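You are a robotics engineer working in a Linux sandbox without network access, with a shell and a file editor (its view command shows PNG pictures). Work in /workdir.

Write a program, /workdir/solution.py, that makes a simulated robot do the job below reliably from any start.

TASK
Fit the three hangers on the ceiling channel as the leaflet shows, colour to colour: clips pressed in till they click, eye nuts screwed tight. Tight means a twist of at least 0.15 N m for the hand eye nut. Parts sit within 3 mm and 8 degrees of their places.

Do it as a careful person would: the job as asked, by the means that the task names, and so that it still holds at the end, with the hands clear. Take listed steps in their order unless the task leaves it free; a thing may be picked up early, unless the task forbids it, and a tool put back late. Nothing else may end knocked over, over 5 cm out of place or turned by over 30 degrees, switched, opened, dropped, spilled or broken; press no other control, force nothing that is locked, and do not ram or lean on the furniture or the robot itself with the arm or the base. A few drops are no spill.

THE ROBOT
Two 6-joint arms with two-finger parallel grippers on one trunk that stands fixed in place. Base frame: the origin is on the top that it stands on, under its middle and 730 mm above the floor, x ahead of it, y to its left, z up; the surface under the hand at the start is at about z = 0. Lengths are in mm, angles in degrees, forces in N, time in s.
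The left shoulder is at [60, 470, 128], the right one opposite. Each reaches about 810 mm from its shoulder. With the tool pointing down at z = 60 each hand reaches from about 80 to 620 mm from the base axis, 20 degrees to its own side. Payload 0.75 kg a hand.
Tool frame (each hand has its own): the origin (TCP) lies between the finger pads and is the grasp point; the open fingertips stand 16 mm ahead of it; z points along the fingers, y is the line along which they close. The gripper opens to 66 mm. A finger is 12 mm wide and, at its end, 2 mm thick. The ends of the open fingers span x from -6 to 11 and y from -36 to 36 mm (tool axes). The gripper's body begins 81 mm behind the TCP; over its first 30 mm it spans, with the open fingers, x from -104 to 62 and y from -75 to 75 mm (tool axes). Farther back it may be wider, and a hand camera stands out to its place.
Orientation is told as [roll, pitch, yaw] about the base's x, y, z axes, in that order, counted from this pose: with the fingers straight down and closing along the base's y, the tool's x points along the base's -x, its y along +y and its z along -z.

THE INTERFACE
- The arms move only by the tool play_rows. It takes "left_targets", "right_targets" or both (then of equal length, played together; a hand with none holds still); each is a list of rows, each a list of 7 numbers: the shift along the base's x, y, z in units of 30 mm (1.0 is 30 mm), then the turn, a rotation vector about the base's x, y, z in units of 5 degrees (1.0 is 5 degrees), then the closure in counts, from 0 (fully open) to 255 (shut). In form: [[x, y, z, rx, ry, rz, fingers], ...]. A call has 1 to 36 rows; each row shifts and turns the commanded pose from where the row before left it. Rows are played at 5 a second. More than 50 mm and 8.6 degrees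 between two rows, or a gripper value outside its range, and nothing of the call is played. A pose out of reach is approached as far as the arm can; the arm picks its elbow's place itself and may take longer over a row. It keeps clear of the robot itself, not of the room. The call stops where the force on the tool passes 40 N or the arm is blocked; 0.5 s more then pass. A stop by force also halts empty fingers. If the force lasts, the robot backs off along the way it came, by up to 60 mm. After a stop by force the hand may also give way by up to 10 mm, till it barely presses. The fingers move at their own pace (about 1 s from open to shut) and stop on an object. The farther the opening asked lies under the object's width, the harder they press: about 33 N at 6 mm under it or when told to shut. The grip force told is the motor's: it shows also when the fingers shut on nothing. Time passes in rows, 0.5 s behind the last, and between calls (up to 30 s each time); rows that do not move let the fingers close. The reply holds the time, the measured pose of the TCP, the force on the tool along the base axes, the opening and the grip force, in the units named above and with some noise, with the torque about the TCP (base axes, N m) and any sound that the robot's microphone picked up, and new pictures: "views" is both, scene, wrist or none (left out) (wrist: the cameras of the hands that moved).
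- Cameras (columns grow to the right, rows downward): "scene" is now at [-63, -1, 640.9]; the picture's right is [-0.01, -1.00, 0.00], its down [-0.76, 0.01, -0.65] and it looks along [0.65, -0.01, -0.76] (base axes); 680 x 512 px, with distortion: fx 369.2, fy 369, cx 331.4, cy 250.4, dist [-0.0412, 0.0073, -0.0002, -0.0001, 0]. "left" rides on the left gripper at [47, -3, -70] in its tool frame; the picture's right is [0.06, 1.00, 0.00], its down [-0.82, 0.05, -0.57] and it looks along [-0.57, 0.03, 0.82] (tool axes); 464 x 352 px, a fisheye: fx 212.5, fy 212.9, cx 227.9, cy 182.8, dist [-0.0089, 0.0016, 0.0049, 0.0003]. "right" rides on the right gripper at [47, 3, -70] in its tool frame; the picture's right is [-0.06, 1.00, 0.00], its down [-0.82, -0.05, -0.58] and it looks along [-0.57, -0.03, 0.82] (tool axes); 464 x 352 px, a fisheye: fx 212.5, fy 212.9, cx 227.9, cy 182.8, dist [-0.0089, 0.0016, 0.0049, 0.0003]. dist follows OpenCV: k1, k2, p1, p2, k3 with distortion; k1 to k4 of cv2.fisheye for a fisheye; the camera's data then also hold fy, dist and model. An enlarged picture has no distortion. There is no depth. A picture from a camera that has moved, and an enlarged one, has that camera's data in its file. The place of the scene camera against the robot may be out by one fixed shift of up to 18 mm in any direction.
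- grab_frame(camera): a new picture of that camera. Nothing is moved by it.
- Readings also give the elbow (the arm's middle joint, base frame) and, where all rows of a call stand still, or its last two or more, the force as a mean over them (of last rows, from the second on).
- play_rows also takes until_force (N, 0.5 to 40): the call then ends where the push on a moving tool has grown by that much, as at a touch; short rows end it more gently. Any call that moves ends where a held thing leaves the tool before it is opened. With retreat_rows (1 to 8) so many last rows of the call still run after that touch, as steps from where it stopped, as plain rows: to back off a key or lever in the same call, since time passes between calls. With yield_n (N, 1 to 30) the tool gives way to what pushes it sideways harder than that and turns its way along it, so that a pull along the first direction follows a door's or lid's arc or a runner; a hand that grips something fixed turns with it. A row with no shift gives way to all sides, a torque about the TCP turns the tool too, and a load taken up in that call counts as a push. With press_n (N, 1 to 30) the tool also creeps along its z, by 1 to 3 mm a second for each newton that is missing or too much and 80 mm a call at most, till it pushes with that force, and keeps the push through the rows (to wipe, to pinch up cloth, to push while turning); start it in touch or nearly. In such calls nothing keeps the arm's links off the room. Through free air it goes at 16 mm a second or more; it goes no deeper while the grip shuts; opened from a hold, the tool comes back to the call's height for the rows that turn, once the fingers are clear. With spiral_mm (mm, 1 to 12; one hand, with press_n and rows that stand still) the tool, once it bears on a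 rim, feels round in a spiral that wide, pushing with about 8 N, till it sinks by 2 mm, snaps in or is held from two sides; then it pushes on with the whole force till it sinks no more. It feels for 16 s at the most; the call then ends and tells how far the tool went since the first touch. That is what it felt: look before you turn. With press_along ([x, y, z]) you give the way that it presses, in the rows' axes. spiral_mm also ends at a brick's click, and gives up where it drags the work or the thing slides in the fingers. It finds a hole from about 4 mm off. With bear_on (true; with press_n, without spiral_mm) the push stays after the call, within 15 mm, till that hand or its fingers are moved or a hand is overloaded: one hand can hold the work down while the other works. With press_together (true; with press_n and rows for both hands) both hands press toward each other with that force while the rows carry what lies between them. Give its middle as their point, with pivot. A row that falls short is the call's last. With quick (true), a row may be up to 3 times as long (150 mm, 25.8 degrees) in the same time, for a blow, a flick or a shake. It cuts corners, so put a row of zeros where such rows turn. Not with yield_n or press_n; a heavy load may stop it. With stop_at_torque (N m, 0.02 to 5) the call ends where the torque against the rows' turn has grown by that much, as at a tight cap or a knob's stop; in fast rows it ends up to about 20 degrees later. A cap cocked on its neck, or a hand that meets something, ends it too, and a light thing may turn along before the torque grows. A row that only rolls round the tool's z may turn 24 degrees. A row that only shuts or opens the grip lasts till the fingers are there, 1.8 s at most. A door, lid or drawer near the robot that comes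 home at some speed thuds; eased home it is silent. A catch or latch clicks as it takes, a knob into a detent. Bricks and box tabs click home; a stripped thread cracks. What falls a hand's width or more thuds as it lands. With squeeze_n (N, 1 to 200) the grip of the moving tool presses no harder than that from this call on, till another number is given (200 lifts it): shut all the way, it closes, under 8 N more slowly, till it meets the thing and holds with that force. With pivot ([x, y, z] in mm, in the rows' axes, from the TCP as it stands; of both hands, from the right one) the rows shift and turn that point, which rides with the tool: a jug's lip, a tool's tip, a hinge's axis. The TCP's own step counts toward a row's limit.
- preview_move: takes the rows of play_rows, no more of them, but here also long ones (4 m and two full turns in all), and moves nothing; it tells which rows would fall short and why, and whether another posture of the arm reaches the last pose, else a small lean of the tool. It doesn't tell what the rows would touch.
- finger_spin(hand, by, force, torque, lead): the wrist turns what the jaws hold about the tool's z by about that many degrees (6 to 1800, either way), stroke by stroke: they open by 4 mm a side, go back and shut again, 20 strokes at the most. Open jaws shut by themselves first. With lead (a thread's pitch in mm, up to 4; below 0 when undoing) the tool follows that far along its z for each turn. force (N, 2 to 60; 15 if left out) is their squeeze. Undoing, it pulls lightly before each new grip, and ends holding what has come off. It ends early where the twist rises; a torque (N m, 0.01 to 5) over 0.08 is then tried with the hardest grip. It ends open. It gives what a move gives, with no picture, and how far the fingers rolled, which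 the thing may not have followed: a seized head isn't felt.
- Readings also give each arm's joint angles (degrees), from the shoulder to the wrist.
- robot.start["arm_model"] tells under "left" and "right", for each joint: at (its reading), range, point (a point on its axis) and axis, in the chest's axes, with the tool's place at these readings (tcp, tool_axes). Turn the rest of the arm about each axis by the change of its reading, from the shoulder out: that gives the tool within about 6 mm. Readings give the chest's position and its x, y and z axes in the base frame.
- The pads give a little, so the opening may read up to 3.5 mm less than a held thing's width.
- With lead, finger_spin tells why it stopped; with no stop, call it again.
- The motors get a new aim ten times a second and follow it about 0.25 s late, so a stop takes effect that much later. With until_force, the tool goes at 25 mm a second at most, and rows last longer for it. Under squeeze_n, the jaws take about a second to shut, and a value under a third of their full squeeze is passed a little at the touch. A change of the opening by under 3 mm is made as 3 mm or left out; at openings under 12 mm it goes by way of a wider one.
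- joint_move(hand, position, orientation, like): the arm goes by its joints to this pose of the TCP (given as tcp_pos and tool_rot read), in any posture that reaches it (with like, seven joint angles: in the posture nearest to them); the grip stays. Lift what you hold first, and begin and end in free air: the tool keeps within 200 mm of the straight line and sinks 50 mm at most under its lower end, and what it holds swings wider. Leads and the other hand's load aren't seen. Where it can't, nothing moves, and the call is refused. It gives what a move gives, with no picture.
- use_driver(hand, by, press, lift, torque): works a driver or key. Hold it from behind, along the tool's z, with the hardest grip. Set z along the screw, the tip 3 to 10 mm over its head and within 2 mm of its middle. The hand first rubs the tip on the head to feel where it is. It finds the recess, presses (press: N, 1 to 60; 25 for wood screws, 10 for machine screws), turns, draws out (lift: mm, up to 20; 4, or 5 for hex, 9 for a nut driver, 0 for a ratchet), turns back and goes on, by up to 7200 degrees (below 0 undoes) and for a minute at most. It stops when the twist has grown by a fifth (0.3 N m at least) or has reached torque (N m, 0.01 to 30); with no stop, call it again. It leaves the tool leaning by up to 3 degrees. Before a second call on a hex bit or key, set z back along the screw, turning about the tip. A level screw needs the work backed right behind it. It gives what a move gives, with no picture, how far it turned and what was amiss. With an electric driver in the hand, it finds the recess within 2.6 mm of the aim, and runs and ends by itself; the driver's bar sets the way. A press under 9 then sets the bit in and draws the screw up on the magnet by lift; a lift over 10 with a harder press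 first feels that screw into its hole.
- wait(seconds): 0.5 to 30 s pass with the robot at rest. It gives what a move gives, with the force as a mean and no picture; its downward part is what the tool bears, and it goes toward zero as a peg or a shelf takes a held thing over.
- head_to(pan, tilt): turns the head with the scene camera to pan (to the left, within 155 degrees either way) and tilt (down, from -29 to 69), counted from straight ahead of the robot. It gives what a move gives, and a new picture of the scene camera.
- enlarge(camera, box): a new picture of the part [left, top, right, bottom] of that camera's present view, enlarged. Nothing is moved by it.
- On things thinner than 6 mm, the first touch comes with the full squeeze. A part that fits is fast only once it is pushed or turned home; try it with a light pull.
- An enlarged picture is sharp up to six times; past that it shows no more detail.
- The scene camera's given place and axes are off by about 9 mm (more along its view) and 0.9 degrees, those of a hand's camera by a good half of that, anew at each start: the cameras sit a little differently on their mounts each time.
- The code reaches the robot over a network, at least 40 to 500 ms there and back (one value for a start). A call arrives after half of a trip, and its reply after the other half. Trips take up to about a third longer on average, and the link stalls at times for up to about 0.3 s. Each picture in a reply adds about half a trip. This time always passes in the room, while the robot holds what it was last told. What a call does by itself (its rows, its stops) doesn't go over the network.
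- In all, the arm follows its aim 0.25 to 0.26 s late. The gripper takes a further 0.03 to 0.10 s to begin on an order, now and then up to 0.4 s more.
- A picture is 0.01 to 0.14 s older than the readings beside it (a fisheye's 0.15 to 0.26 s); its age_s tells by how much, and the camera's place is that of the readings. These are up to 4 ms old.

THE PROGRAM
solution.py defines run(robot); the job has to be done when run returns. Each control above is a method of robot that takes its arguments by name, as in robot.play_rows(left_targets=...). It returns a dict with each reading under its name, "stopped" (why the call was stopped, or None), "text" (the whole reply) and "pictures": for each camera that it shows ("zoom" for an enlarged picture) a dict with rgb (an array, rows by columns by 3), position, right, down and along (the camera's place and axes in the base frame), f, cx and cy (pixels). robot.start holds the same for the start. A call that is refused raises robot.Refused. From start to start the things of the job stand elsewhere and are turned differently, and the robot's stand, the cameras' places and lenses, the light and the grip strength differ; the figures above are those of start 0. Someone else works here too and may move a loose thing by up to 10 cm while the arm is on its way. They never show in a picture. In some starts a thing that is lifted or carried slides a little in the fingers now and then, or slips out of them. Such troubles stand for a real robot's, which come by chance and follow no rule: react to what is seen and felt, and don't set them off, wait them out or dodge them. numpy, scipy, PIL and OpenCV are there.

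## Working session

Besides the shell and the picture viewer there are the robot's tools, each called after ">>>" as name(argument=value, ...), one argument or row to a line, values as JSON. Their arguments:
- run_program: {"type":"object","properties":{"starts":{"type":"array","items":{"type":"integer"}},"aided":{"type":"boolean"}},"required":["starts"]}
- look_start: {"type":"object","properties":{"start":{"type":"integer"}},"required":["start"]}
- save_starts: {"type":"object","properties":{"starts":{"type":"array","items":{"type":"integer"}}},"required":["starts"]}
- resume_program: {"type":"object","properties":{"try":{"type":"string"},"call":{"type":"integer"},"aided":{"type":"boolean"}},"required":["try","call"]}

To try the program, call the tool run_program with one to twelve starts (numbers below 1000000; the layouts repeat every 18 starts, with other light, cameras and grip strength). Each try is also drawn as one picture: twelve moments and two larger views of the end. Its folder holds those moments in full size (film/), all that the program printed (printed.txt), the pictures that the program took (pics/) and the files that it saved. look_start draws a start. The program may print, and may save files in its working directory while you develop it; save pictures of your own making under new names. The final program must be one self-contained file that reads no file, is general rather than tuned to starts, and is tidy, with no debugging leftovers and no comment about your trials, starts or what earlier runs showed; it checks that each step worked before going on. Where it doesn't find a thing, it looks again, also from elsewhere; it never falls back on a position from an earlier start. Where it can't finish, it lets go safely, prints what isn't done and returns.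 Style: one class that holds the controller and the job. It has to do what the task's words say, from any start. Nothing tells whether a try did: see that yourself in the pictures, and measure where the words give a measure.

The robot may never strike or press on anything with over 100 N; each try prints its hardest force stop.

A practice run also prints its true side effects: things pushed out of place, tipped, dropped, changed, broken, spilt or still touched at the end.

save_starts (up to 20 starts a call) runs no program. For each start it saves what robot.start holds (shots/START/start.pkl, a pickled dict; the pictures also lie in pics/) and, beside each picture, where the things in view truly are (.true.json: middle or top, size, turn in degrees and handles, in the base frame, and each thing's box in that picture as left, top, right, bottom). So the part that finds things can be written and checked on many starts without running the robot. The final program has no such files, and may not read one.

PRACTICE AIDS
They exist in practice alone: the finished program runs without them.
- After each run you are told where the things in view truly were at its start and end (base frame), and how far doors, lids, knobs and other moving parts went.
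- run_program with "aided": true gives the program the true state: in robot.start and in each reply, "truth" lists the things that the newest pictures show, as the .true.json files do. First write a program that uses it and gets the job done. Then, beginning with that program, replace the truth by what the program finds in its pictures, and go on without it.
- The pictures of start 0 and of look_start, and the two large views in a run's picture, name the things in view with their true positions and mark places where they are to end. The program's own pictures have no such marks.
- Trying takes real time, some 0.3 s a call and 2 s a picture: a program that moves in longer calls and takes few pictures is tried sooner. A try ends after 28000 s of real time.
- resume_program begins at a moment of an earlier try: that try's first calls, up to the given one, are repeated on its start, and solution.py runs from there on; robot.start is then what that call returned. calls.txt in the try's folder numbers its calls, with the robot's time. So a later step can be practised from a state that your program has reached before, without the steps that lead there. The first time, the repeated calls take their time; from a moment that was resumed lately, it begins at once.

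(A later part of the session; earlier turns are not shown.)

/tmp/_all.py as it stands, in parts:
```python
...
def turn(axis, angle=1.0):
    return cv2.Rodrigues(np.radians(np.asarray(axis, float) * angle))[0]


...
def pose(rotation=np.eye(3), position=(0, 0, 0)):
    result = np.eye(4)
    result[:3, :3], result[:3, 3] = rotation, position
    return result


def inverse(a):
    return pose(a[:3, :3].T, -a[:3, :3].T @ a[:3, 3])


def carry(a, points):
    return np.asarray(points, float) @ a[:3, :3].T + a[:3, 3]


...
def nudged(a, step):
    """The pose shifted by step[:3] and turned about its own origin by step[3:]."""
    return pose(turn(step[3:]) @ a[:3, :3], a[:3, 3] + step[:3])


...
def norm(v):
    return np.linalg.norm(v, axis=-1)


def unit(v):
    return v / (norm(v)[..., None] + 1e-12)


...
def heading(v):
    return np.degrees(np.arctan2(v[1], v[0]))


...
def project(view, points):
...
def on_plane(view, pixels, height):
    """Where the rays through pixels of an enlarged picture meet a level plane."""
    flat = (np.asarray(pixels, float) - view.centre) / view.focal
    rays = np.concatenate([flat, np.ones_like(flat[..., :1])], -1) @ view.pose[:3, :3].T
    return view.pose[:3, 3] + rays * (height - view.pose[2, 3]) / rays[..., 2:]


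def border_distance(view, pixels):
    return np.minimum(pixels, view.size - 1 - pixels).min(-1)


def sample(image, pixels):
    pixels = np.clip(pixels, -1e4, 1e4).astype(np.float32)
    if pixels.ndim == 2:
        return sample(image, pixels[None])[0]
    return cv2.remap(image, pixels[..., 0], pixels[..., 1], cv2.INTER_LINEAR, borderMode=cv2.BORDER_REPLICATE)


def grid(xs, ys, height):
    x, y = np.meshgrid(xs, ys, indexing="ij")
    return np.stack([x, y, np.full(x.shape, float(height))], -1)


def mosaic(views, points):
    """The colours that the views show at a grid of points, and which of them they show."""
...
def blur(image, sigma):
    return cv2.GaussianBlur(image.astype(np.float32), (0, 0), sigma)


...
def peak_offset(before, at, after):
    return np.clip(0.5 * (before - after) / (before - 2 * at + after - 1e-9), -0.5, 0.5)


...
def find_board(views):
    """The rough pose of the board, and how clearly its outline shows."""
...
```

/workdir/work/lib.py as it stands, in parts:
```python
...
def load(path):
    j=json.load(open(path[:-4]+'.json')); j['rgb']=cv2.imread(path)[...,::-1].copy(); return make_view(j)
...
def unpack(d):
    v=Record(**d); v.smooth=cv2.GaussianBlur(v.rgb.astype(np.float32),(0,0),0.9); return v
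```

View /workdir/work/a.png

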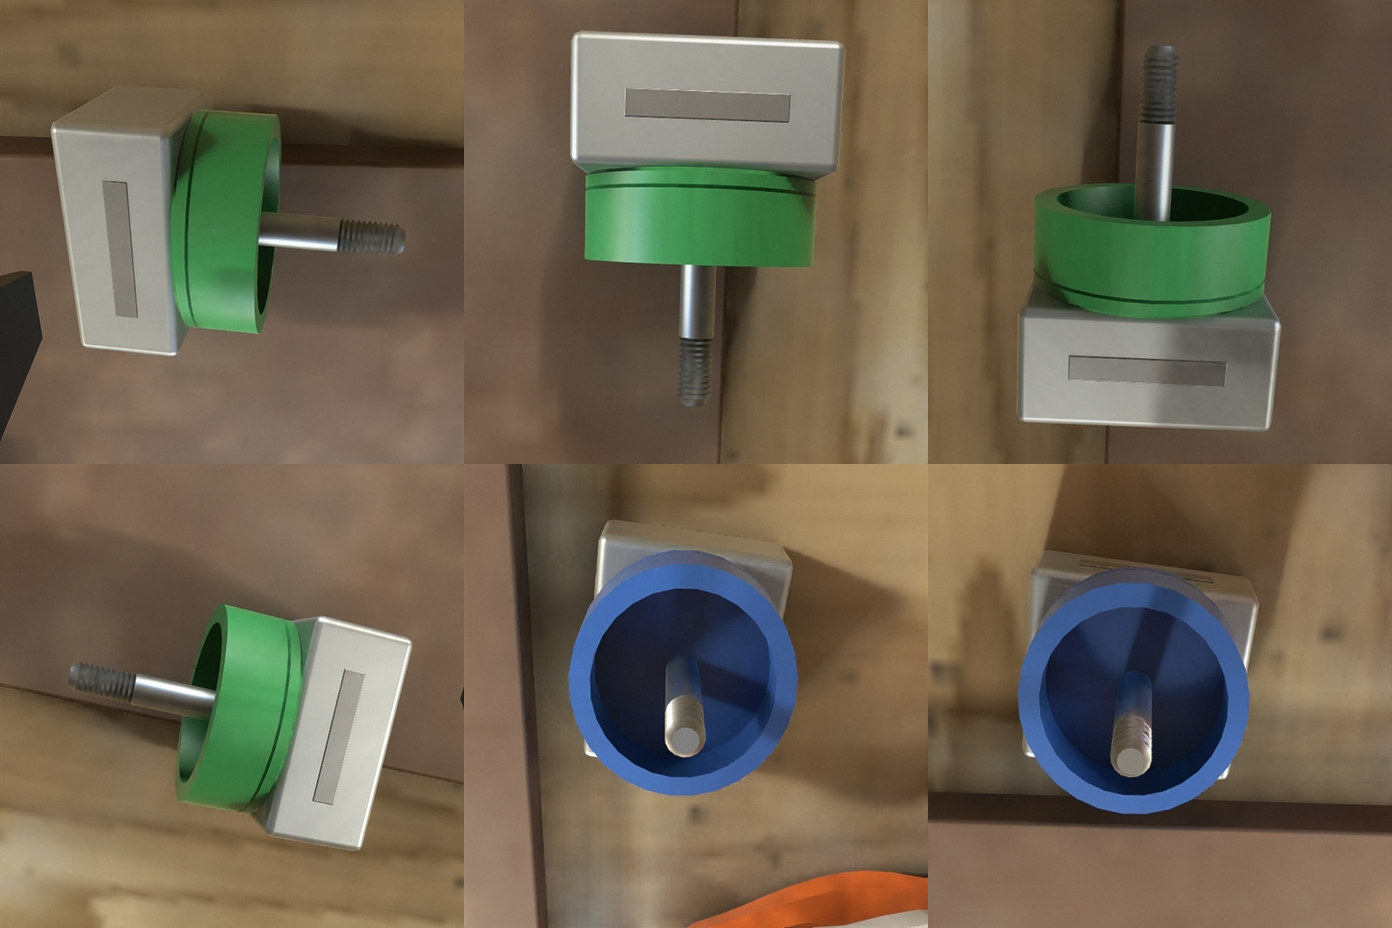

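```bash
cd /workdir; cat > src/c_shapes.py <<'E'


# ---------------------------------------------------------------- shapes, and fitting them to pictures

def rod(radius, low, high, paint="metal", bore=0.0, floor=-np.inf):
    return Record(form="rod", radius=radius, low=low, high=high, paint=paint, bore=bore, floor=floor)


def block(low, high, paint="metal"):
    return Record(form="block", middle=np.add(low, high) / 2, half=np.abs(np.subtract(high, low)) / 2, paint=paint)


def ring(radius, wire, height):
    return Record(form="ring", radius=radius, wire=wire, height=height, paint="metal")


def circle(count):
    angles = np.arange(count) * 2 * np.pi / count
    return np.c_[np.cos(angles), np.sin(angles), np.zeros(count)]


CORNERS = np.array(list(np.ndindex(2, 2, 2))) * 2.0 - 1


def distance_to(shape, points):
    """How far points in a shape's frame lie outside it; negative inside."""
    x, y, z = np.moveaxis(points, -1, 0)
    off_axis, nearest = np.hypot(x, y), np.inf
    for solid in shape:
        if solid.form == "block":
            beyond = np.abs(points - solid.middle) - solid.half
            distance = norm(np.maximum(beyond, 0)) + np.minimum(beyond.max(-1), 0)
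        elif solid.form == "ring":
            distance = np.hypot(np.hypot(x, z - solid.height) - solid.radius, y) - solid.wire
        else:
            distance = np.maximum(off_axis - solid.radius, np.maximum(solid.low - z, z - solid.high))
            if solid.bore:
                distance = np.maximum(distance, np.minimum(solid.bore - off_axis, z - solid.floor))
        nearest = np.minimum(nearest, distance)
    return nearest


def pieces(solid):
    """The corners of convex pieces that make up a solid."""
    if solid.form == "block":
        return [solid.middle + CORNERS * solid.half]
    if solid.form == "rod":
        return [np.vstack([circle(16) * solid.radius + EZ * z for z in (solid.low, solid.high)])]
    cuts = [EZ * solid.height + out * solid.radius + solid.wire * np.array([out, -out, EY, -EY])
            for out in circle(12)[:, [0, 2, 1]]]
    return [np.vstack([a, b]) for a, b in zip(cuts, cuts[1:] + cuts[:1])]


def edges_of(solid, eye):
    """Points on the edges and outlines of a solid as seen from an eye, and the edges' directions."""
    def straight(a, b):
        count = int(min(norm(b - a) / 1.5, 30)) + 1
        return a + (b - a) * ((np.arange(count) + 1.0) / (count + 1))[:, None], np.tile(unit(b - a), (count, 1))

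    if solid.form == "block":
        corners = solid.middle + CORNERS * solid.half
        return [straight(corners[i], corners[i | bit]) for i in range(8) for bit in (1, 2, 4) if not i & bit]
    if solid.form == "ring":
        out = circle(40)[:, [0, 2, 1]]
        middles, along = out * solid.radius + EZ * solid.height, np.cross(EY, out)
        return [(middles + side * solid.wire * unit(np.cross(along, middles - eye)), along) for side in (-1, 1)]
    rims = [(solid.radius, solid.low), (solid.radius, solid.high)] + [(solid.bore, solid.high)] * (solid.bore > 0)
    edges = [(circle(int(12 + 3 * r)) * r + EZ * z, np.cross(EZ, circle(int(12 + 3 * r)))) for r, z in rims]
    spread = np.degrees(np.arccos(min(solid.radius / (norm(eye[:2]) + 1e-6), 1)))
    for side in (-1, 1):
        foot = turn(EZ, heading(eye) + side * spread) @ EX * solid.radius
        edges.append(straight(foot + EZ * solid.low, foot + EZ * solid.high))
    return edges


def visible_edges(shape, place, view, screens=()):
    """The points of a shape's edges that show in a view, in its own frame, with their directions and solids."""
    eye = carry(inverse(place), view.pose[:3, 3])
    edges = [(p, t, np.full(len(p), i)) for i, solid in enumerate(shape) for p, t in edges_of(solid, eye)]
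    points, along, solids = (np.concatenate(column) for column in zip(*edges))
    pixels = project(view, carry(place, points))
    shows = (border_distance(view, pixels) > 3) & (np.abs((unit(points - eye) * along).sum(1)) < 0.93)
    if view.hidden is not None:
        shows &= sample(view.hidden, pixels) == 0
    points, along, solids = points[shows], along[shows], solids[shows]
    rays = points[:, None] + unit(eye - points)[:, None] * np.r_[0.5, 1:8, 8:62:2][:, None]
    shows = distance_to(shape, rays).min(1, initial=1) > -0.15
    for other, other_place in screens:
        shows &= distance_to(other, carry(inverse(other_place) @ place, rays)).min(1, initial=1) > 0.3
    return points[shows], along[shows], solids[shows]


def find_edges(view, points, along, reach):
    """The picture's edges within reach (mm) of points: their pixels, normals and strengths, and pixels per mm."""
    pixels = project(view, points)
    tangent = unit(project(view, points + 0.5 * along) - pixels)
    normal, scale = tangent[:, ::-1] * [-1, 1], view.focal[0] / np.median(norm(points - view.pose[:3, 3]))
    step = max(0.5, reach * scale / 14)
    offsets = np.arange(-1, 1.001, 1 / np.ceil(reach * scale / step + 2)) * (reach * scale + 2 * step)
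    line = pixels[:, None] + normal[:, None] * offsets[:, None]
    profile = np.mean([sample(view.smooth, line + k * max(step, 1) * tangent[:, None]) for k in (-1.5, 0, 1.5)], 0)
    slope = np.gradient(np.log(profile + 12), axis=1)
    shade = slope.mean(-1, keepdims=True)
    strength = np.sqrt(shade[..., 0] ** 2 + 6 * norm(slope - shade) ** 2)
    peaks = (strength[:, 1:-1] >= strength[:, :-2]) & (strength[:, 1:-1] > strength[:, 2:])
    liking = np.minimum(strength[:, 1:-1], 0.12) * peaks / (1 + (offsets[1:-1] / (0.6 * reach * scale)) ** 2)
    row, i = np.arange(len(points)), liking.argmax(1) + 1
    at = offsets[i] + (offsets[1] - offsets[0]) * peak_offset(*(strength[row, i + k] for k in (-1, 0, 1)))
    return pixels + normal * at[:, None], normal, np.where(liking.max(1) > 0, strength[row, i], 0), scale
E
cat > work/fitdims.py <<'E'
import sys; sys.path.insert(0,'/workdir/work'); from lib import *
def overlay(shape,place,v,im=None,screens=(),col=(255,255,0)):
    im=v.rgb.copy() if im is None else im
    p,_,_=visible_edges(shape,place,v,screens)
    for x in project(v,carry(place,p)): cv2.circle(im,(int(round(x[0]*8)),int(round(x[1]*8))),6,col,-1,cv2.LINE_AA,3)
    return im
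def fitdims(make,dims,items,free=None,reaches=(4,3,2,1.2,0.8,0.6,0.5),cam=True):
    """items: list of (place, [views]); fits dims, places and small camera corrections"""
    dims=np.array(dims,float); places=[p for p,_ in items]; d0=dims.copy()
    VV=[v for _,vs in items for v in vs]; base=[v.pose for v in VV]; camx=np.zeros((len(VV),6))
    for it,reach in enumerate(reaches):
        obs=[]
        for k,(_,vs) in enumerate(items):
            for v in vs:
                sh=make(dims); eye=carry(inverse(places[k]),v.pose[:3,3])
                allp=np.concatenate([p for s in sh for p,t in edges_of(s,eye)])
                p,t,_=visible_edges(sh,places[k],v)
                idx=np.array([np.abs(allp-q).sum(1).argmin() for q in p])
                px,n,st,sc=find_edges(v,carry(places[k],p),t@places[k][:3,:3].T,reach)
                J=[]
                for j in range(len(dims)):
                    for eps in (1e-5,-1e-5):
                        d=dims.copy(); d[j]+=eps
                        a2=np.concatenate([p2 for s in make(d) for p2,t2 in edges_of(s,eye)])
                        if len(a2)==len(allp): break
                    J.append((a2[idx]-p)/eps if len(a2)==len(allp) else 0*p)
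                obs.append((k,[i for i,w in enumerate(VV) if w is v][0],p,np.array(J),px,n,np.minimum(st/0.04,1)/sc))
        nd=len(dims); npl=len(places)
        def res(x):
            out=[]
            for k,vi,p,J,px,n,w in obs:
                v=VV[vi]; v.pose=nudged(base[vi],x[nd+6*npl+6*vi:][:6])
                q=carry(nudged(places[k],x[nd+6*k:nd+6*k+6]),p+np.tensordot(x[:nd],J,1))
                out.append(((project(v,q)-px)*n).sum(1)*w)
            sig=(0.02 if it<2 else 3)*(np.ones(nd) if free is None else np.array(free)+1e-4)
            return np.concatenate(out+[(dims+x[:nd]-d0)/sig*0.3,(x[nd+6*npl:].reshape(-1,6)/([.6,.6,.4,.25,.25,.15] if cam else 1e-3)).ravel()*0.3])
        x=least_squares(res,np.r_[np.zeros(nd+6*npl),camx.ravel()],loss='cauchy',f_scale=reach/4,max_nfev=15).x
        r=res(x); dims=dims+x[:nd]; places=[nudged(p,x[nd+6*k:nd+6*k+6]) for k,p in enumerate(places)]; camx=x[nd+6*npl:].reshape(-1,6)
    print('dims',dims,'med',np.median(np.abs(r))); print(camx)
    for p in places: print('place',p[:3,3],'axis',p[:3,2],'x',p[:3,0])
    return dims,places
def data():
    D=pickle.load(open('/workdir/runs/007_start0/data.pkl','rb')); V={}
    for n,v,*_ in D['views']: V.setdefault(n,[]).append(unpack(v))
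    return D,V
def show(ims,cols,out='/workdir/work/a.png'):
    ims=list(ims)
    while len(ims)%cols: ims.append(np.zeros_like(ims[0]))
    cv2.imwrite(out,np.vstack([np.hstack(ims[i:i+cols]) for i in range(0,len(ims),cols)])[...,::-1])
E
cat > work/t_clip.py <<'E'
from fitdims import *
D,V=data()
make=lambda d:[block((-d[0],-d[1],0),(d[0],d[1],d[2])),rod(d[3],d[2],d[4],'c',d[5],d[6]),rod(d[7],d[6],d[8]-1),rod(d[9],d[8]-1,d[8])]
dims=[20,16.5,19,19.5,33,15.5,22,3,58,2]
def lying(c,yaw,tilt,mid):
    R=turn(EZ,yaw)@turn(EY,tilt)@turn(EZ,90); return pose(R,np.array(c)-R@EZ*mid)
# rough places from the pictures
g=V['clipg']; 
tip=on_plane(g[1],[231,405],42); foot=on_plane(g[1],[244,38],49); print(tip,foot)
yaw=heading(tip-foot); P=lying(tip,yaw,81,58)
b=V['clipb']; c=on_plane(b[0],[220,277],58); Pb=pose(turn(EZ,-5),c*[1,1,0])
dims,pl=fitdims(make,dims,[(P,g),(Pb,b)])
show([overlay(make(dims),pl[0],v) for v in g]+[overlay(make(dims),pl[1],v) for v in b],4)
E
cd work; time python t_clip.py
```

```text
[176.73 214.51  42.  ] [178.03 156.89  49.  ]Traceback (most recent call last):
  File "/workdir/work/t_clip.py", line 12, in <module>
    dims,pl=fitdims(make,dims,[(P,g),(Pb,b)])
            ~~~~~~~^^^^^^^^^^^^^^^^^^^^^^^^^^
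  File "/workdir/work/fitdims.py", line 16, in fitdims
    allp=np.concatenate([p for s in sh for p,t in edges_of(s,eye)])
                                                  ~~~~~~~~^^^^^^^
  File "/tmp/_all.py", line 465, in edges_of
    rims = [(solid.radius, solid.low), (solid.radius, solid.high)] + [(solid.bore, solid.high)] * (solid.bore > 0)
                                                                     ~~~~~~~~~~~~~~~~~~~~~~~~~~~^~~~~~~~~~~~~~~~~~
TypeError: can't multiply sequence by non-int of type 'numpy.bool'

real	0m0.700s
user	0m0.657s
sys	0m0.200s
```

View /workdir/work/a.png

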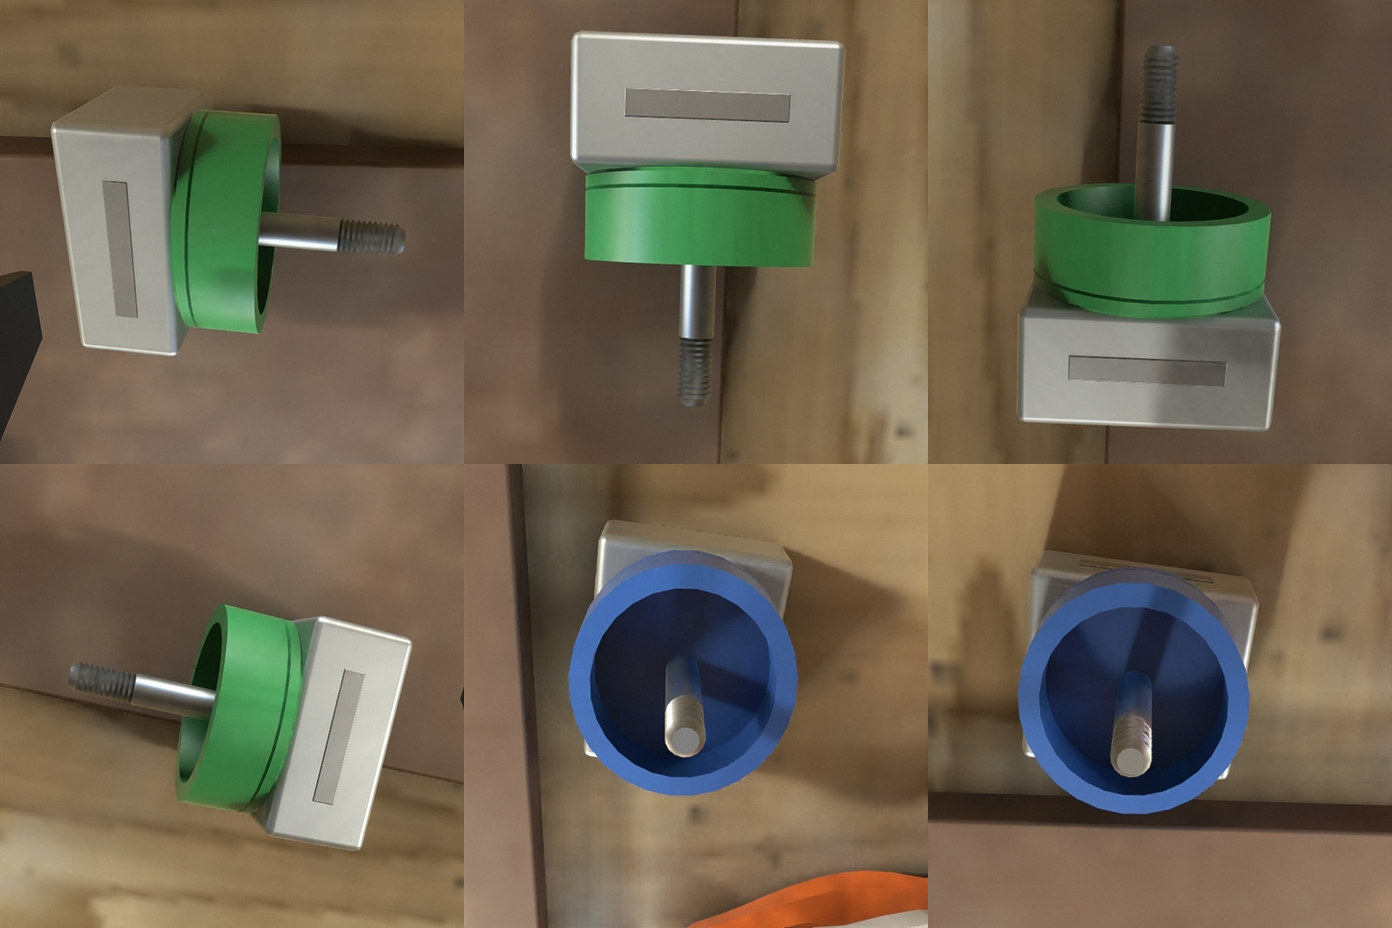

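```bash
cd /workdir; sed -i 's/\* (solid.bore > 0)/* bool(solid.bore)/' src/c_shapes.py; cd work; time python t_clip.py && python -c "
import cv2; im=cv2.imread('a.png'); cv2.imwrite('a.png',cv2.resize(im,None,fx=0.75,fy=0.75,interpolation=cv2.INTER_AREA))"
```

```text
[176.73 214.51  42.  ] [178.03 156.89  49.  ]
dims [19.1  16.29 17.94 18.73 31.48 15.22 21.17  2.98 55.62  2.06] med 0.06253328793576088
[[-0.08 -1.48  0.28  0.04 -0.38  0.2 ]
 [ 0.89 -0.53 -0.01 -0.02  0.02 -0.03]
 [-0.89  0.82 -0.59 -0.3   0.02  0.05]
 [ 0.08  0.07 -0.02  0.02 -0.05 -0.03]
 [ 0.05  0.05  0.57  0.01  0.01 -0.3 ]
 [-0.21 -0.08  0.    0.01 -0.02  0.01]
 [ 0.08  2.12 -0.51 -0.38 -0.    0.  ]]
place [178.82 158.52  34.49] axis [-0.02  0.99  0.15] x [-1.   -0.02 -0.  ]
place [381.39 371.16   4.94] axis [ 0. -0.  1.] x [ 1.   -0.07 -0.  ]
real	0m4.570s
user	0m7.701s
sys	0m0.171s
```

```bash
cd /workdir/work; cat >> t_clip.py <<'E'
dims,pl=fitdims(make,[20,17,19,19.5,33,16,22,3,58,2.1],[(pl[0],g),(pl[1],b)],free=[1,1,1,1,1,1,0,1,0,1])
show([overlay(make(dims),pl[0],v) for v in g[:3]]+[overlay(make(dims),pl[1],v) for v in b],3)
for h,a in D['arms'].items():
    a=a if isinstance(a,dict) else a
    print(h,type(a)); 
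    S,e=(a[0],a[1]) if not isinstance(a,dict) else (a['sightings'],a['errors'])
    print(e)
    mount=a[2] if len(a)>2 else None
E
python t_clip.py | tail -22; cat ../runs/007_start0/out.txt 2>/dev/null | head -40;  grep sight ../runs/007_start0/printed.txt | head -40
```

```text
[176.73 214.51  42.  ] [178.03 156.89  49.  ]
dims [19.1  16.29 17.94 18.73 31.48 15.22 21.17  2.98 55.62  2.06] med 0.06253328793576088
[[-0.08 -1.48  0.28  0.04 -0.38  0.2 ]
 [ 0.89 -0.53 -0.01 -0.02  0.02 -0.03]
 [-0.89  0.82 -0.59 -0.3   0.02  0.05]
 [ 0.08  0.07 -0.02  0.02 -0.05 -0.03]
 [ 0.05  0.05  0.57  0.01  0.01 -0.3 ]
 [-0.21 -0.08  0.    0.01 -0.02  0.01]
 [ 0.08  2.12 -0.51 -0.38 -0.    0.  ]]
place [178.82 158.52  34.49] axis [-0.02  0.99  0.15] x [-1.   -0.02 -0.  ]
place [381.39 371.16   4.94] axis [ 0. -0.  1.] x [ 1.   -0.07 -0.  ]
dims [19.55 16.67 18.37 19.16 32.24 15.57 22.    3.04 58.    2.14] med 0.059910617536065615
[[-1.07 -0.09 -0.05  0.01 -0.    0.03]
 [ 0.12 -0.39  0.01 -0.01  0.03 -0.02]
 [-0.09  0.17  0.04 -0.    0.01  0.  ]
 [ 0.04  0.09 -0.    0.01 -0.03 -0.02]
 [-0.55 -0.14 -0.06 -0.02  0.12 -0.01]
 [ 0.01  0.62  0.05  0.13 -0.03  0.01]
 [ 0.1   0.02  0.01 -0.07 -0.01 -0.01]]
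place [178.81 157.86  31.47] axis [-0.02  0.99  0.15] x [-1.   -0.02 -0.  ]
place [381.48 371.1    0.85] axis [ 0. -0.  1.] x [ 1.   -0.07 -0.  ]
right <class 'types.SimpleNamespace'>
   3.9 go [-0.7  1.9  2.7  1.1 -0.1  0.2] strain [ 0.21 -0.53 -0.11 -0.44 -0.48  0.15] [-1 -1 -1  1  1 -1]
   7.8 go [-0.7 -2.5  0.7 -0.9  0.  -0.4] strain [ 0.12 -0.46  0.78  0.22 -0.16 -0.07] [ 1 -1  1 -1  1  1]
  15.4 go [-0.3  -4.5  -5.1  -1.6  -0.5   0.29] strain [ 0.46  0.55  0.26 -0.08 -0.52  0.36] [ 1  1  1 -1 -1  1]
  15.4 sight right [-0.57 10.22  6.83 -1.76 -1.55  3.94] [-0.24  1.11 -0.83 -0.41 -0.11 -0.05]
True
  22.8 go [-2.05  4.49 -0.23  1.04  1.63 -0.12] strain [ 0.89  0.07 -0.51 -0.78 -0.49  0.37] [ 1  1 -1  1 -1 -1]
  22.8 sight right [ 2.71  4.25 -5.11  0.46  0.57 -0.02] [ 0.16  0.04 -0.09  0.    0.03  0.04]
True
  34.5 go [-3.15 -1.17 -4.25 -2.23  0.63 -0.4 ] strain [-0.82 -1.12  0.79  1.6  -0.81 -1.34] [-1 -1  1  1 -1  1]
  34.5 sight right [-4.25  2.57  1.46 -0.51 -0.7  -0.6 ] [-1.76 -0.48  1.68  0.13 -0.51 -0.09]
True
  41.0 go [ 3.59 -1.97 -0.87  0.42 -0.37  0.94] strain [ 0.26  0.06 -0.89  0.64  0.11 -0.71] [ 1  1 -1 -1  1 -1]
  41.0 sight right [ 3.37  0.07  1.23  0.15  0.53 -0.09] [ 0.31 -0.01  0.11  0.01  0.15 -0.05]
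True
  46.4 go [-1.9  -0.84 -5.07 -0.87  0.62  0.07] strain [-0.55 -1.53  0.29  0.47 -0.8   0.23] [-1 -1  1 -1 -1  1]
  46.4 sight right [-3.87  2.05 -0.13  0.27 -0.14  0.11] [-0.79 -0.14  0.47  0.08 -0.07  0.02]
True
  57.0 go [-2.43  2.34  4.14  2.15  1.13 -0.84] strain [ 0.48 -0.8   1.   -1.11 -1.39  0.98] [-1 -1  1  1 -1 -1]
  57.0 sight right [-0.28 -0.9   0.09 -0.16 -0.47 -0.07] [-0.15 -0.59 -0.08 -0.03 -0.19 -0.02]
True
  70.2 go [-0.68 -0.61 -1.25 -1.78 -0.84 -0.4 ] strain [ 0.07 -0.43  0.11  0.61 -1.69 -0.32] [ 1  1 -1  1  1  1]
  70.2 sight right [-0.36 -0.87 -0.6   0.05 -0.1  -0.19] [-0.38 -0.44 -0.45  0.04 -0.1  -0.16]
True
  79.9 go [ 5.34 -2.11 -2.72  1.1  -1.01  0.31] strain [-0.09  0.18 -0.93 -0.17  0.28 -0.43] [-1  1 -1 -1  1 -1]
  79.9 sight right [-1.84  2.07  0.19 -0.23 -0.34 -0.07] [-1.48  1.4   0.12 -0.16 -0.24 -0.06]
True
[-1.02  9.12  1.21  1.92  1.13 -0.65 -1.87 -0.38 -1.49 -0.   -0.03 -0.05 -0.37 -0.08 -0.   -2.5   1.78 -6.31 -0.52 -0.13 -0.19]
  85.3 go [-4.51  1.5  -4.95 -0.17  0.82 -0.06] strain [ 0.29 -1.19 -0.05  0.49 -0.08  0.1 ] [ 1 -1  1  1 -1  1]
  87.5 go [ 2.16 -3.41  1.81 -0.39 -1.06  0.77] strain [-0.45  0.39 -0.59  0.4   0.07 -0.46] [-1  1  1 -1 -1 -1]
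  88.8   fine [-2.51  3.32  2.65  0.51  0.89 -0.98] dq [-0.04  0.58 -0.54  1.21  0.15  0.24] left [-0.03 -0.08  0.68 -1.11 -0.58 -0.58] u [-0.33  0.5  -0.65  0.65  0.3   0.4 ]
  90.1   fine [ 2.18 -2.34 -3.24 -0.49 -0.85  1.09] dq [-0.03 -0.08  0.68 -1.11 -0.58 -0.58] left [-0.05 -0.08 -0.55  1.07  0.63  0.6 ] u [-0.31 -0.5   0.65 -0.65 -0.3  -0.4 ]
  91.3   fine [-1.89  2.75  1.98  0.4   0.7  -0.97] dq [-0.05 -0.08 -0.55  1.07  0.63  0.6 ] left [-0.02 -0.1   0.56 -0.87 -0.45 -0.65] u [-0.34 -0.5  -0.65  0.65  0.3   0.4 ]
  92.6   fine [ 2.61 -2.83 -2.24 -0.59 -0.85  0.98] dq [-0.02 -0.1   0.56 -0.87 -0.45 -0.65] left [ 0.01 -0.02 -0.44  1.12  0.37  0.53] u [-0.23 -0.5   0.65 -0.65 -0.3  -0.4 ]
  92.6 sight right [-0.59  0.28  0.93 -0.09  0.09 -0.19] [-0.43  0.35  0.85 -0.1   0.09 -0.18]
  96.3 go [-3.78  2.95  1.24  0.48  1.28 -0.93] strain [-0.23 -1.14 -1.06  0.54  0.1  -0.47] [-1 -1 -1  1  1  1]
 101.7 go [ 2.32 -2.86 -1.83 -0.02 -0.23  1.23] strain [ 0.18 -0.87 -0.51 -0.54  0.08  0.28] [-1 -1  1 -1 -1 -1]
 104.2 go [-0.91  1.47  1.73  0.84  0.92 -1.05] strain [ 0.6   0.28 -0.41 -0.56  0.1   0.91] [ 1  1  1  1 -1  1]
 105.4   fine [ 4.09 -3.06 -0.45 -0.55 -0.92  0.64] dq [ 0.35  0.16  0.1  -1.32  0.02 -0.17] left [ 0.17  0.06 -0.2   1.17  0.12  0.34] u [ 0.35  0.5   0.65 -0.65  0.12 -0.4 ]
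 106.7   fine [-1.74  2.89  2.25  0.43  0.73 -0.67] dq [ 0.17  0.06 -0.2   1.17  0.12  0.34] left [ 0.   -0.11  0.64 -0.92 -0.51 -0.31] u [ 0.35  0.5  -0.65  0.65  0.3   0.4 ]
 108.0   fine [ 1.12 -2.35 -3.61 -0.44 -0.52  0.65] dq [ 0.   -0.11  0.64 -0.92 -0.51 -0.31] left [-0.03 -0.09 -0.61  0.73  0.58  0.33] u [ 0.15 -0.5   0.65 -0.65 -0.3  -0.4 ]Traceback (most recent call last):
  File "/workdir/work/t_clip.py", line 19, in <module>
    S,e=(a[0],a[1]) if not isinstance(a,dict) else (a['sightings'],a['errors'])
         ~^^^
TypeError: 'types.SimpleNamespace' object is not subscriptable
```

```bash
cd /workdir/work; cat > t_v.py <<'E'
from fitdims import *
D,V=data()
show([cv2.resize(v.rgb,(400,400),interpolation=cv2.INTER_AREA) for n in ('chan','nut','damp') for v in V[n]],4)
E
python t_v.py
```

```text
(no output)
```

View /workdir/work/a.png

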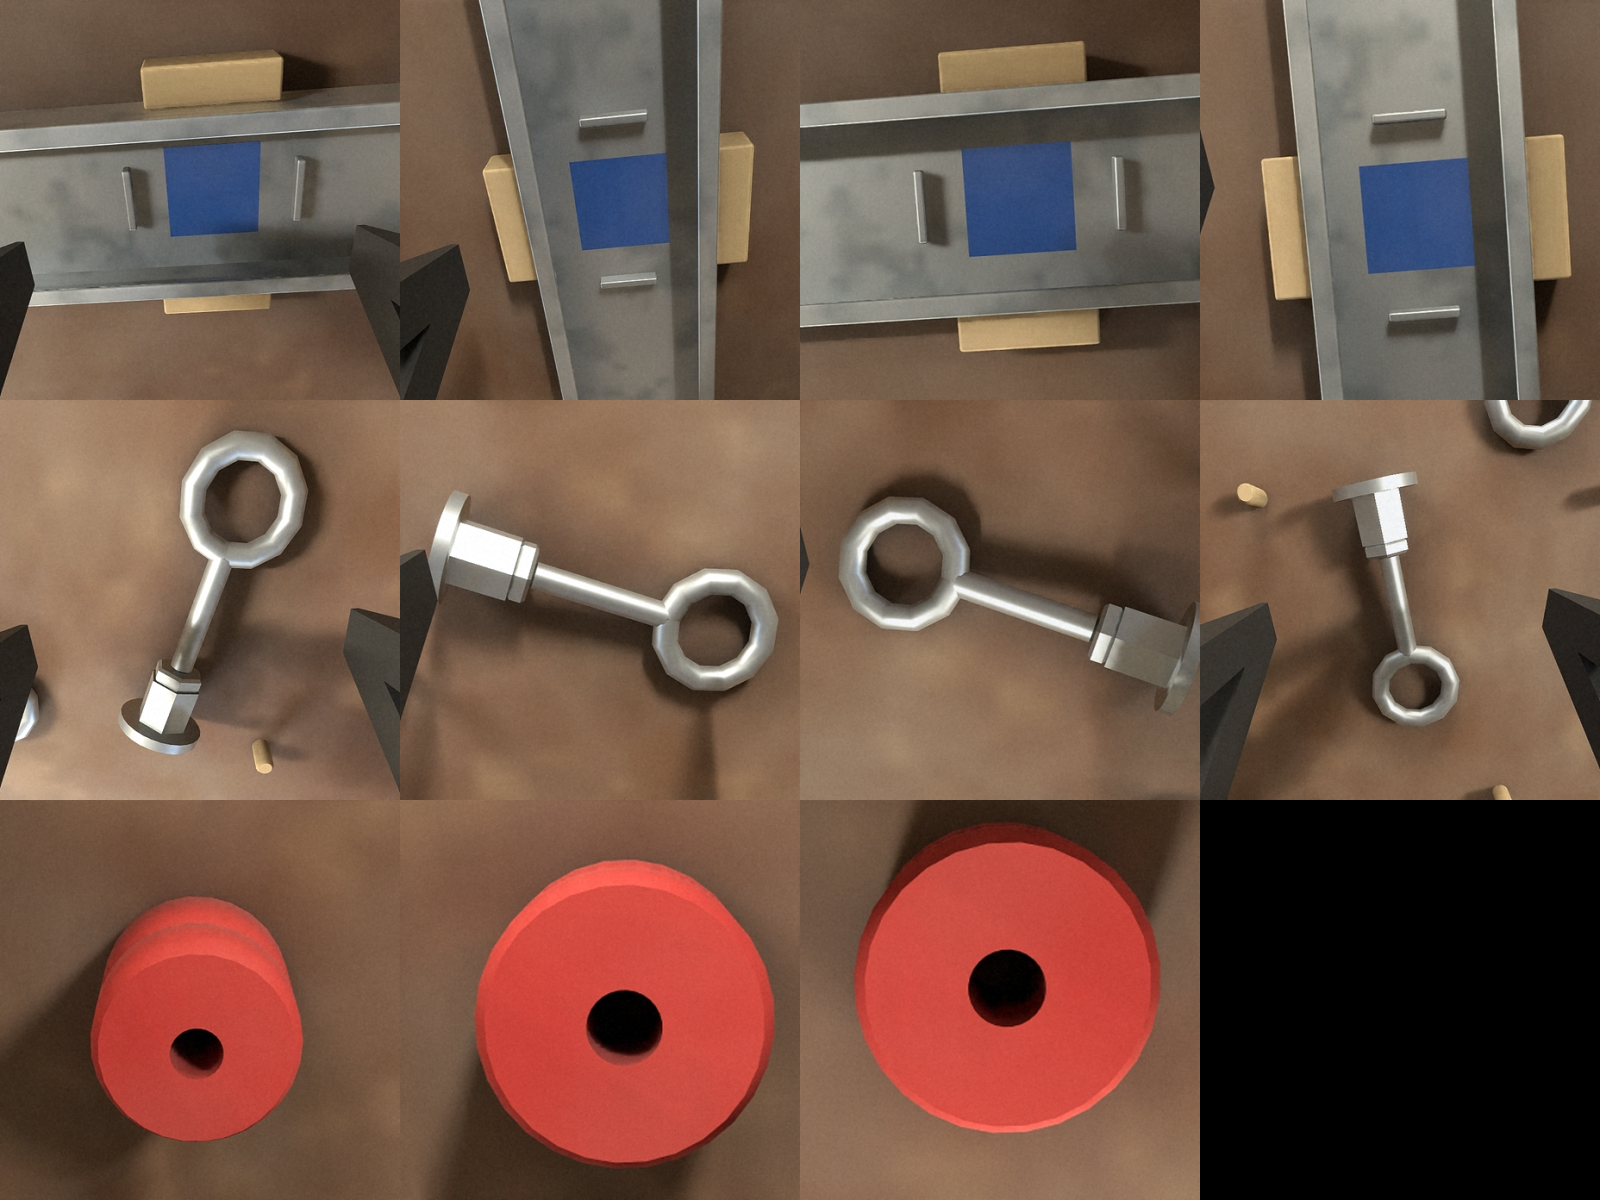

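```bash
cd /workdir/work; cat > t_dims.py <<'E'
from fitdims import *
D,V=data(); k=464/400; ims=[]
n=V['nut']
make=lambda d:[rod(d[0],0,d[1]),rod(d[2],d[1],d[3]),rod(d[4],d[3],51),ring(d[5],d[6],80-d[5]-d[6])]
tip=on_plane(n[3],np.array([215,288])*k,18); foot=on_plane(n[3],np.array([175,85])*k,27)
R=turn(EZ,heading(tip-foot))@turn(EY,97)@turn(EZ,90); P=pose(R,tip-R@EZ*64.5)
d,pl=fitdims(make,[12,3,7.2,22,3,12.5,3],[(P,n)]); ims+=[overlay(make(d),pl[0],v) for v in n[:3]]
m=V['damp']
make=lambda d:[rod(d[0],d[1],d[2]),rod(d[0],26-d[2],26-d[1]),rod(d[3],0,26,bore=d[4])]
c=on_plane(m[1],np.array([225,225])*k,41); P=pose(np.eye(3),c-[0,0,26])
d,pl=fitdims(make,[15,2.5,10,13.7,3.6],[(P,m)],free=[0,1,.2,1,1],reaches=(1.5,1,.8,.6,.5)); ims+=[overlay(make(d),pl[0],v) for v in m[:2]]
ch=V['chan']
def make(d):
    s=[block((-d[0],-d[0],0),(d[0],d[0],d[1]))]
    for a in (-1,1):
        s+=[block((a*d[2],-d[3],1),(a*d[4],d[3],d[5])),block((-44,a*d[6],17),(44,a*d[7],18)),block((-44,a*(d[7]-1.5),0),(44,a*d[7],17)),block((-d[8],a*d[7],0),(d[8],a*d[9],d[10]))]
    return s
c=on_plane(ch[2],np.array([218,199])*k,16.5); P=pose(D['board'][:3,:3]@turn(EZ,90),c-[0,0,1.5])
d,pl=fitdims(make,[12,1.5,21,8,23,5,18,22.5,15,31,12],[(P,ch)],reaches=(2,1.5,1.2,1,.8,.6,.5)); ims+=[overlay(make(d),pl[0],v) for v in ch[:3]]
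print(carry(inverse(D['board']),pl[0][:3,3]))
show([cv2.resize(i,(380,380),interpolation=cv2.INTER_AREA) for i in ims],4)
E
python t_dims.py
```

```text
dims [12.08  3.2   6.99 20.38  3.08 11.9   3.02] med 0.061330342989693934
[[-1.96  0.   -0.04 -0.02 -0.    0.01]
 [ 0.04 -0.44  0.11 -0.01  0.06  0.06]
 [-1.64  1.76 -0.02 -0.   -0.06 -0.02]
 [ 2.11  0.08 -1.32  0.18  0.93 -0.03]]
place [ 380.32 -348.66   26.07] axis [-0.92  0.37 -0.13] x [-0.37 -0.93  0.  ]
dims [15.    2.65  9.34 13.68  3.61] med 0.05016761650032858
[[-0.38  1.2  -0.06 -0.14 -0.    0.  ]
 [ 0.13  0.04  0.42  0.   -0.02 -0.  ]
 [ 5.82 -0.11 -0.    0.23  3.05  0.  ]]
place [ 466.05 -224.5    15.61] axis [-0.  0.  1.] x [ 1.    0.09 -0.  ]
dims [12.39 -0.01 21.79  8.1  23.25  4.16 18.28 23.09 15.54 32.52  9.6 ] med 0.0603029104038387
[[ 0.06 -0.14 -0.02 -0.02  1.14 -0.02]
 [ 0.08 -1.96 -0.68  0.45  0.17 -0.01]
 [-1.39  0.05  0.43 -0.05 -0.05  0.01]
 [-0.1   0.55  0.    0.03 -0.    0.01]]
place [270.73 -77.71  11.7 ] axis [0.01 0.   1.  ] x [-0.03  1.    0.  ]
[-71.18   4.16  11.7 ]
```

```bash
cd /workdir/work; python - <<'E'
s=open('fitdims.py').read()
s=s.replace("out.append(((project(v,q)-px)*n).sum(1)*w)","e=((project(v,q)-px)*n).sum(1)*w; out.append(np.sign(e)*np.sqrt(np.log1p((e*4/reach)**2))*reach/4)")
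s=s.replace(",loss='cauchy',f_scale=reach/4,max_nfev=15",",max_nfev=25")
open('fitdims.py','w').write(s)
s=open('t_clip.py').read(); s=s[:s.index('for h,a in')]; open('t_clip.py','w').write(s)
E
python t_clip.py; python t_dims.py
```

```text
[176.73 214.51  42.  ] [178.03 156.89  49.  ]
dims [19.29 16.43 18.11 18.92 31.77 15.38 21.32  3.   56.05  2.03] med 0.06210144591054259
[[ 0.04 -0.79  0.28 -0.05 -0.13  0.04]
 [ 0.52 -0.2   0.04 -0.04 -0.11 -0.04]
 [-0.62  0.75 -0.39 -0.02  0.21  0.  ]
 [ 0.06  0.24  0.07  0.17 -0.03 -0.06]
 [-0.18 -0.55  0.31 -0.   -0.03 -0.08]
 [-0.04 -0.1  -0.01  0.03 -0.04  0.02]
 [ 0.23  0.65 -0.31 -0.01 -0.03  0.03]]
place [178.68 158.74  33.36] axis [-0.02  0.99  0.15] x [-1.   -0.02 -0.  ]
place [381.64 370.77   3.17] axis [ 0. -0.  1.] x [ 1.   -0.07 -0.  ]
dims [19.9  16.95 18.71 19.49 32.83 15.83 22.    3.09 58.    2.15] med 0.06408653154181285
[[-0.8  -0.23  0.05  0.12  0.16  0.05]
 [ 0.38 -0.33 -0.06 -0.09 -0.04 -0.02]
 [ 0.1   0.4  -0.04 -0.05 -0.06 -0.  ]
 [ 0.32  0.16  0.04  0.03 -0.1  -0.04]
 [-0.45 -0.45  0.02 -0.01  0.15 -0.05]
 [ 0.18  0.51  0.04  0.18 -0.1   0.04]
 [ 0.27 -0.05 -0.06 -0.17 -0.07  0.  ]]
place [179.02 157.9   29.07] axis [-0.02  0.99  0.15] x [-1.   -0.02 -0.  ]
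place [382.07 370.41  -2.26] axis [ 0. -0.  1.] x [ 1.   -0.07 -0.  ]
dims [12.1   3.2   6.98 20.89  3.09 11.9   3.04] med 0.06146192026415058
[[-0.61 -0.21  0.08 -0.09  0.17  0.01]
 [ 0.51 -0.5   0.21 -0.14 -0.13  0.03]
 [-0.43  0.73 -0.11  0.26  0.05 -0.01]
 [ 0.53 -0.01 -0.18  0.03 -0.15 -0.07]]
place [ 381.27 -349.01   26.  ] axis [-0.92  0.37 -0.12] x [-0.37 -0.93  0.  ]
dims [15.    2.56  9.61 13.71  3.61] med 0.04893494507725846
[[-0.08  0.4  -0.09  0.01 -0.06 -0.01]
 [ 0.27 -0.28  0.24 -0.03 -0.12 -0.01]
 [-0.18 -0.11 -0.16  0.04  0.16 -0.  ]]
place [ 466.48 -224.87   15.36] axis [-0.  0.  1.] x [ 1.   -0.01  0.  ]
dims [12.24  0.77 21.61  7.98 23.13  4.34 18.11 22.87 15.28 31.98 10.59] med 0.05987421856858559
[[-0.28 -0.13 -0.33 -0.04  0.34 -0.06]
 [ 0.5  -0.31 -0.12  0.02 -0.01 -0.01]
 [-0.58  0.03  0.46 -0.07 -0.07  0.01]
 [ 0.36  0.41 -0.01  0.08 -0.15  0.02]]
place [271.56 -77.85  13.04] axis [ 0.01 -0.    1.  ] x [-0.03  1.    0.  ]
[-70.36   3.99  13.04]
```

```bash
cd /workdir/work; cat > t_col.py <<'E'
from fitdims import *
def chart(rgb,title):
    c=blur(rgb,1.0).reshape(-1,3); c=c[(c.max(1)>35)&(c.max(1)<250)]
    l=np.log(c+6); u=l[:,0]-l[:,1]; v=l[:,2]-l[:,1]
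    i=np.clip(((1.1-v)*110).astype(int),0,263); j=np.clip(((u+1.2)*110).astype(int),0,307)
    n=np.zeros((264,308)); np.add.at(n,(i,j),1); s=np.zeros((264,308,3)); np.add.at(s,(i,j),c)
    im=np.where(n[...,None]>0,s/np.maximum(n,1)[...,None],0); im=im/np.maximum(im.max(-1,keepdims=True),1)*np.clip(90+np.log1p(n)*25,0,255)[...,None]*(n>0)[...,None]
    im=im.astype(np.uint8)
    for t in np.arange(-1,1.6,.5):
        x=int((t+1.2)*110); y=int((1.1-t)*110); col=(200,200,200) if t==0 else (60,60,60)
        cv2.line(im,(x,0),(x,263),col); cv2.line(im,(0,y),(307,y),col)
    cv2.putText(im,title,(3,12),0,.45,(255,255,0)); return im
ims=[]
for s in range(18):
    v=load(f'../shots/{s}/pics/000_scene.png'); B,_=find_board([v])
    pts=carry(B,grid(np.arange(-220,160,1.5),np.arange(-440,440,1.5),20)); c,seen=mosaic([v],pts)
    b=np.median(c[50:,20:-20].reshape(-1,3),0); ch=np.median(c[95:105,200:400].reshape(-1,3),0)
    f=lambda c:np.log(c+6)[[0,2]]-np.log(c+6)[1]
    print(s,'board',b,f(b),'chan',ch,f(ch),f(b)-f(ch))
    if s<11: ims.append(chart(c*seen[...,None],str(s)))
D,V=data()
for ns in (('chan',),('nut','damp'),('clipg',),('clipb',)): ims.append(chart(np.vstack([v.rgb for n in ns for v in V[n]]),ns[0]))
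show(ims,5)
E
python t_col.py
```

```text
0 board [98.92 81.58 68.74] [ 0.18 -0.16] chan [94.82 88.95 85.41] [ 0.06 -0.04] [ 0.12 -0.12]
1 board [90.63 78.06 66.93] [ 0.14 -0.14] chan [95.86 97.82 92.93] [-0.02 -0.05] [ 0.16 -0.09]
2 board [85.06 69.01 60.25] [ 0.19 -0.12] chan [80.2  75.1  72.31] [ 0.06 -0.03] [ 0.13 -0.09]
3 board [84.98 68.64 57.62] [ 0.2  -0.16] chan [75.51 70.73 65.34] [ 0.06 -0.07] [ 0.14 -0.09]
4 board [106.59  90.12  80.3 ] [ 0.16 -0.11] chan [98.26 97.14 95.36] [ 0.01 -0.02] [ 0.15 -0.09]
5 board [93.57 73.27 61.23] [ 0.23 -0.16] chan [78.94 70.38 63.65] [ 0.11 -0.09] [ 0.12 -0.07]
6 board [86.36 72.   61.73] [ 0.17 -0.14] chan [70.88 68.01 63.71] [ 0.04 -0.06] [ 0.13 -0.08]
7 board [93.09 74.92 63.62] [ 0.2  -0.15] chan [85.85 78.84 73.17] [ 0.08 -0.07] [ 0.12 -0.08]
8 board [83.32 69.37 63.8 ] [ 0.17 -0.08] chan [72.25 68.83 69.27] [0.04 0.01] [ 0.13 -0.08]
9 board [99.09 81.8  74.35] [ 0.18 -0.09] chan [84.   79.81 80.91] [0.05 0.01] [ 0.13 -0.1 ]
10 board [101.03  82.06  71.86] [ 0.2  -0.12] chan [86.   80.54 80.78] [0.06 0.  ] [ 0.13 -0.13]
11 board [63.98 50.58 39.7 ] [ 0.21 -0.21] chan [63.98 59.92 52.49] [ 0.06 -0.12] [ 0.15 -0.09]
12 board [88.71 72.01 62.27] [ 0.19 -0.13] chan [80.68 74.91 70.82] [ 0.07 -0.05] [ 0.13 -0.08]
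13 board [97.41 79.09 68.72] [ 0.19 -0.13] chan [95.98 88.58 82.04] [ 0.08 -0.07] [ 0.12 -0.06]
14 board [82.76 67.52 60.86] [ 0.19 -0.09] chan [79.17 74.96 74.28] [ 0.05 -0.01] [ 0.14 -0.09]
15 board [84.26 69.3  60.7 ] [ 0.18 -0.12] chan [80.17 76.92 73.99] [ 0.04 -0.04] [ 0.14 -0.09]
16 board [85.99 72.63 62.94] [ 0.16 -0.13] chan [79.33 78.44 77.63] [ 0.01 -0.01] [ 0.15 -0.12]
17 board [82.87 70.84 61.29] [ 0.15 -0.13] chan [77.89 76.18 72.58] [ 0.02 -0.04] [ 0.12 -0.09]
```

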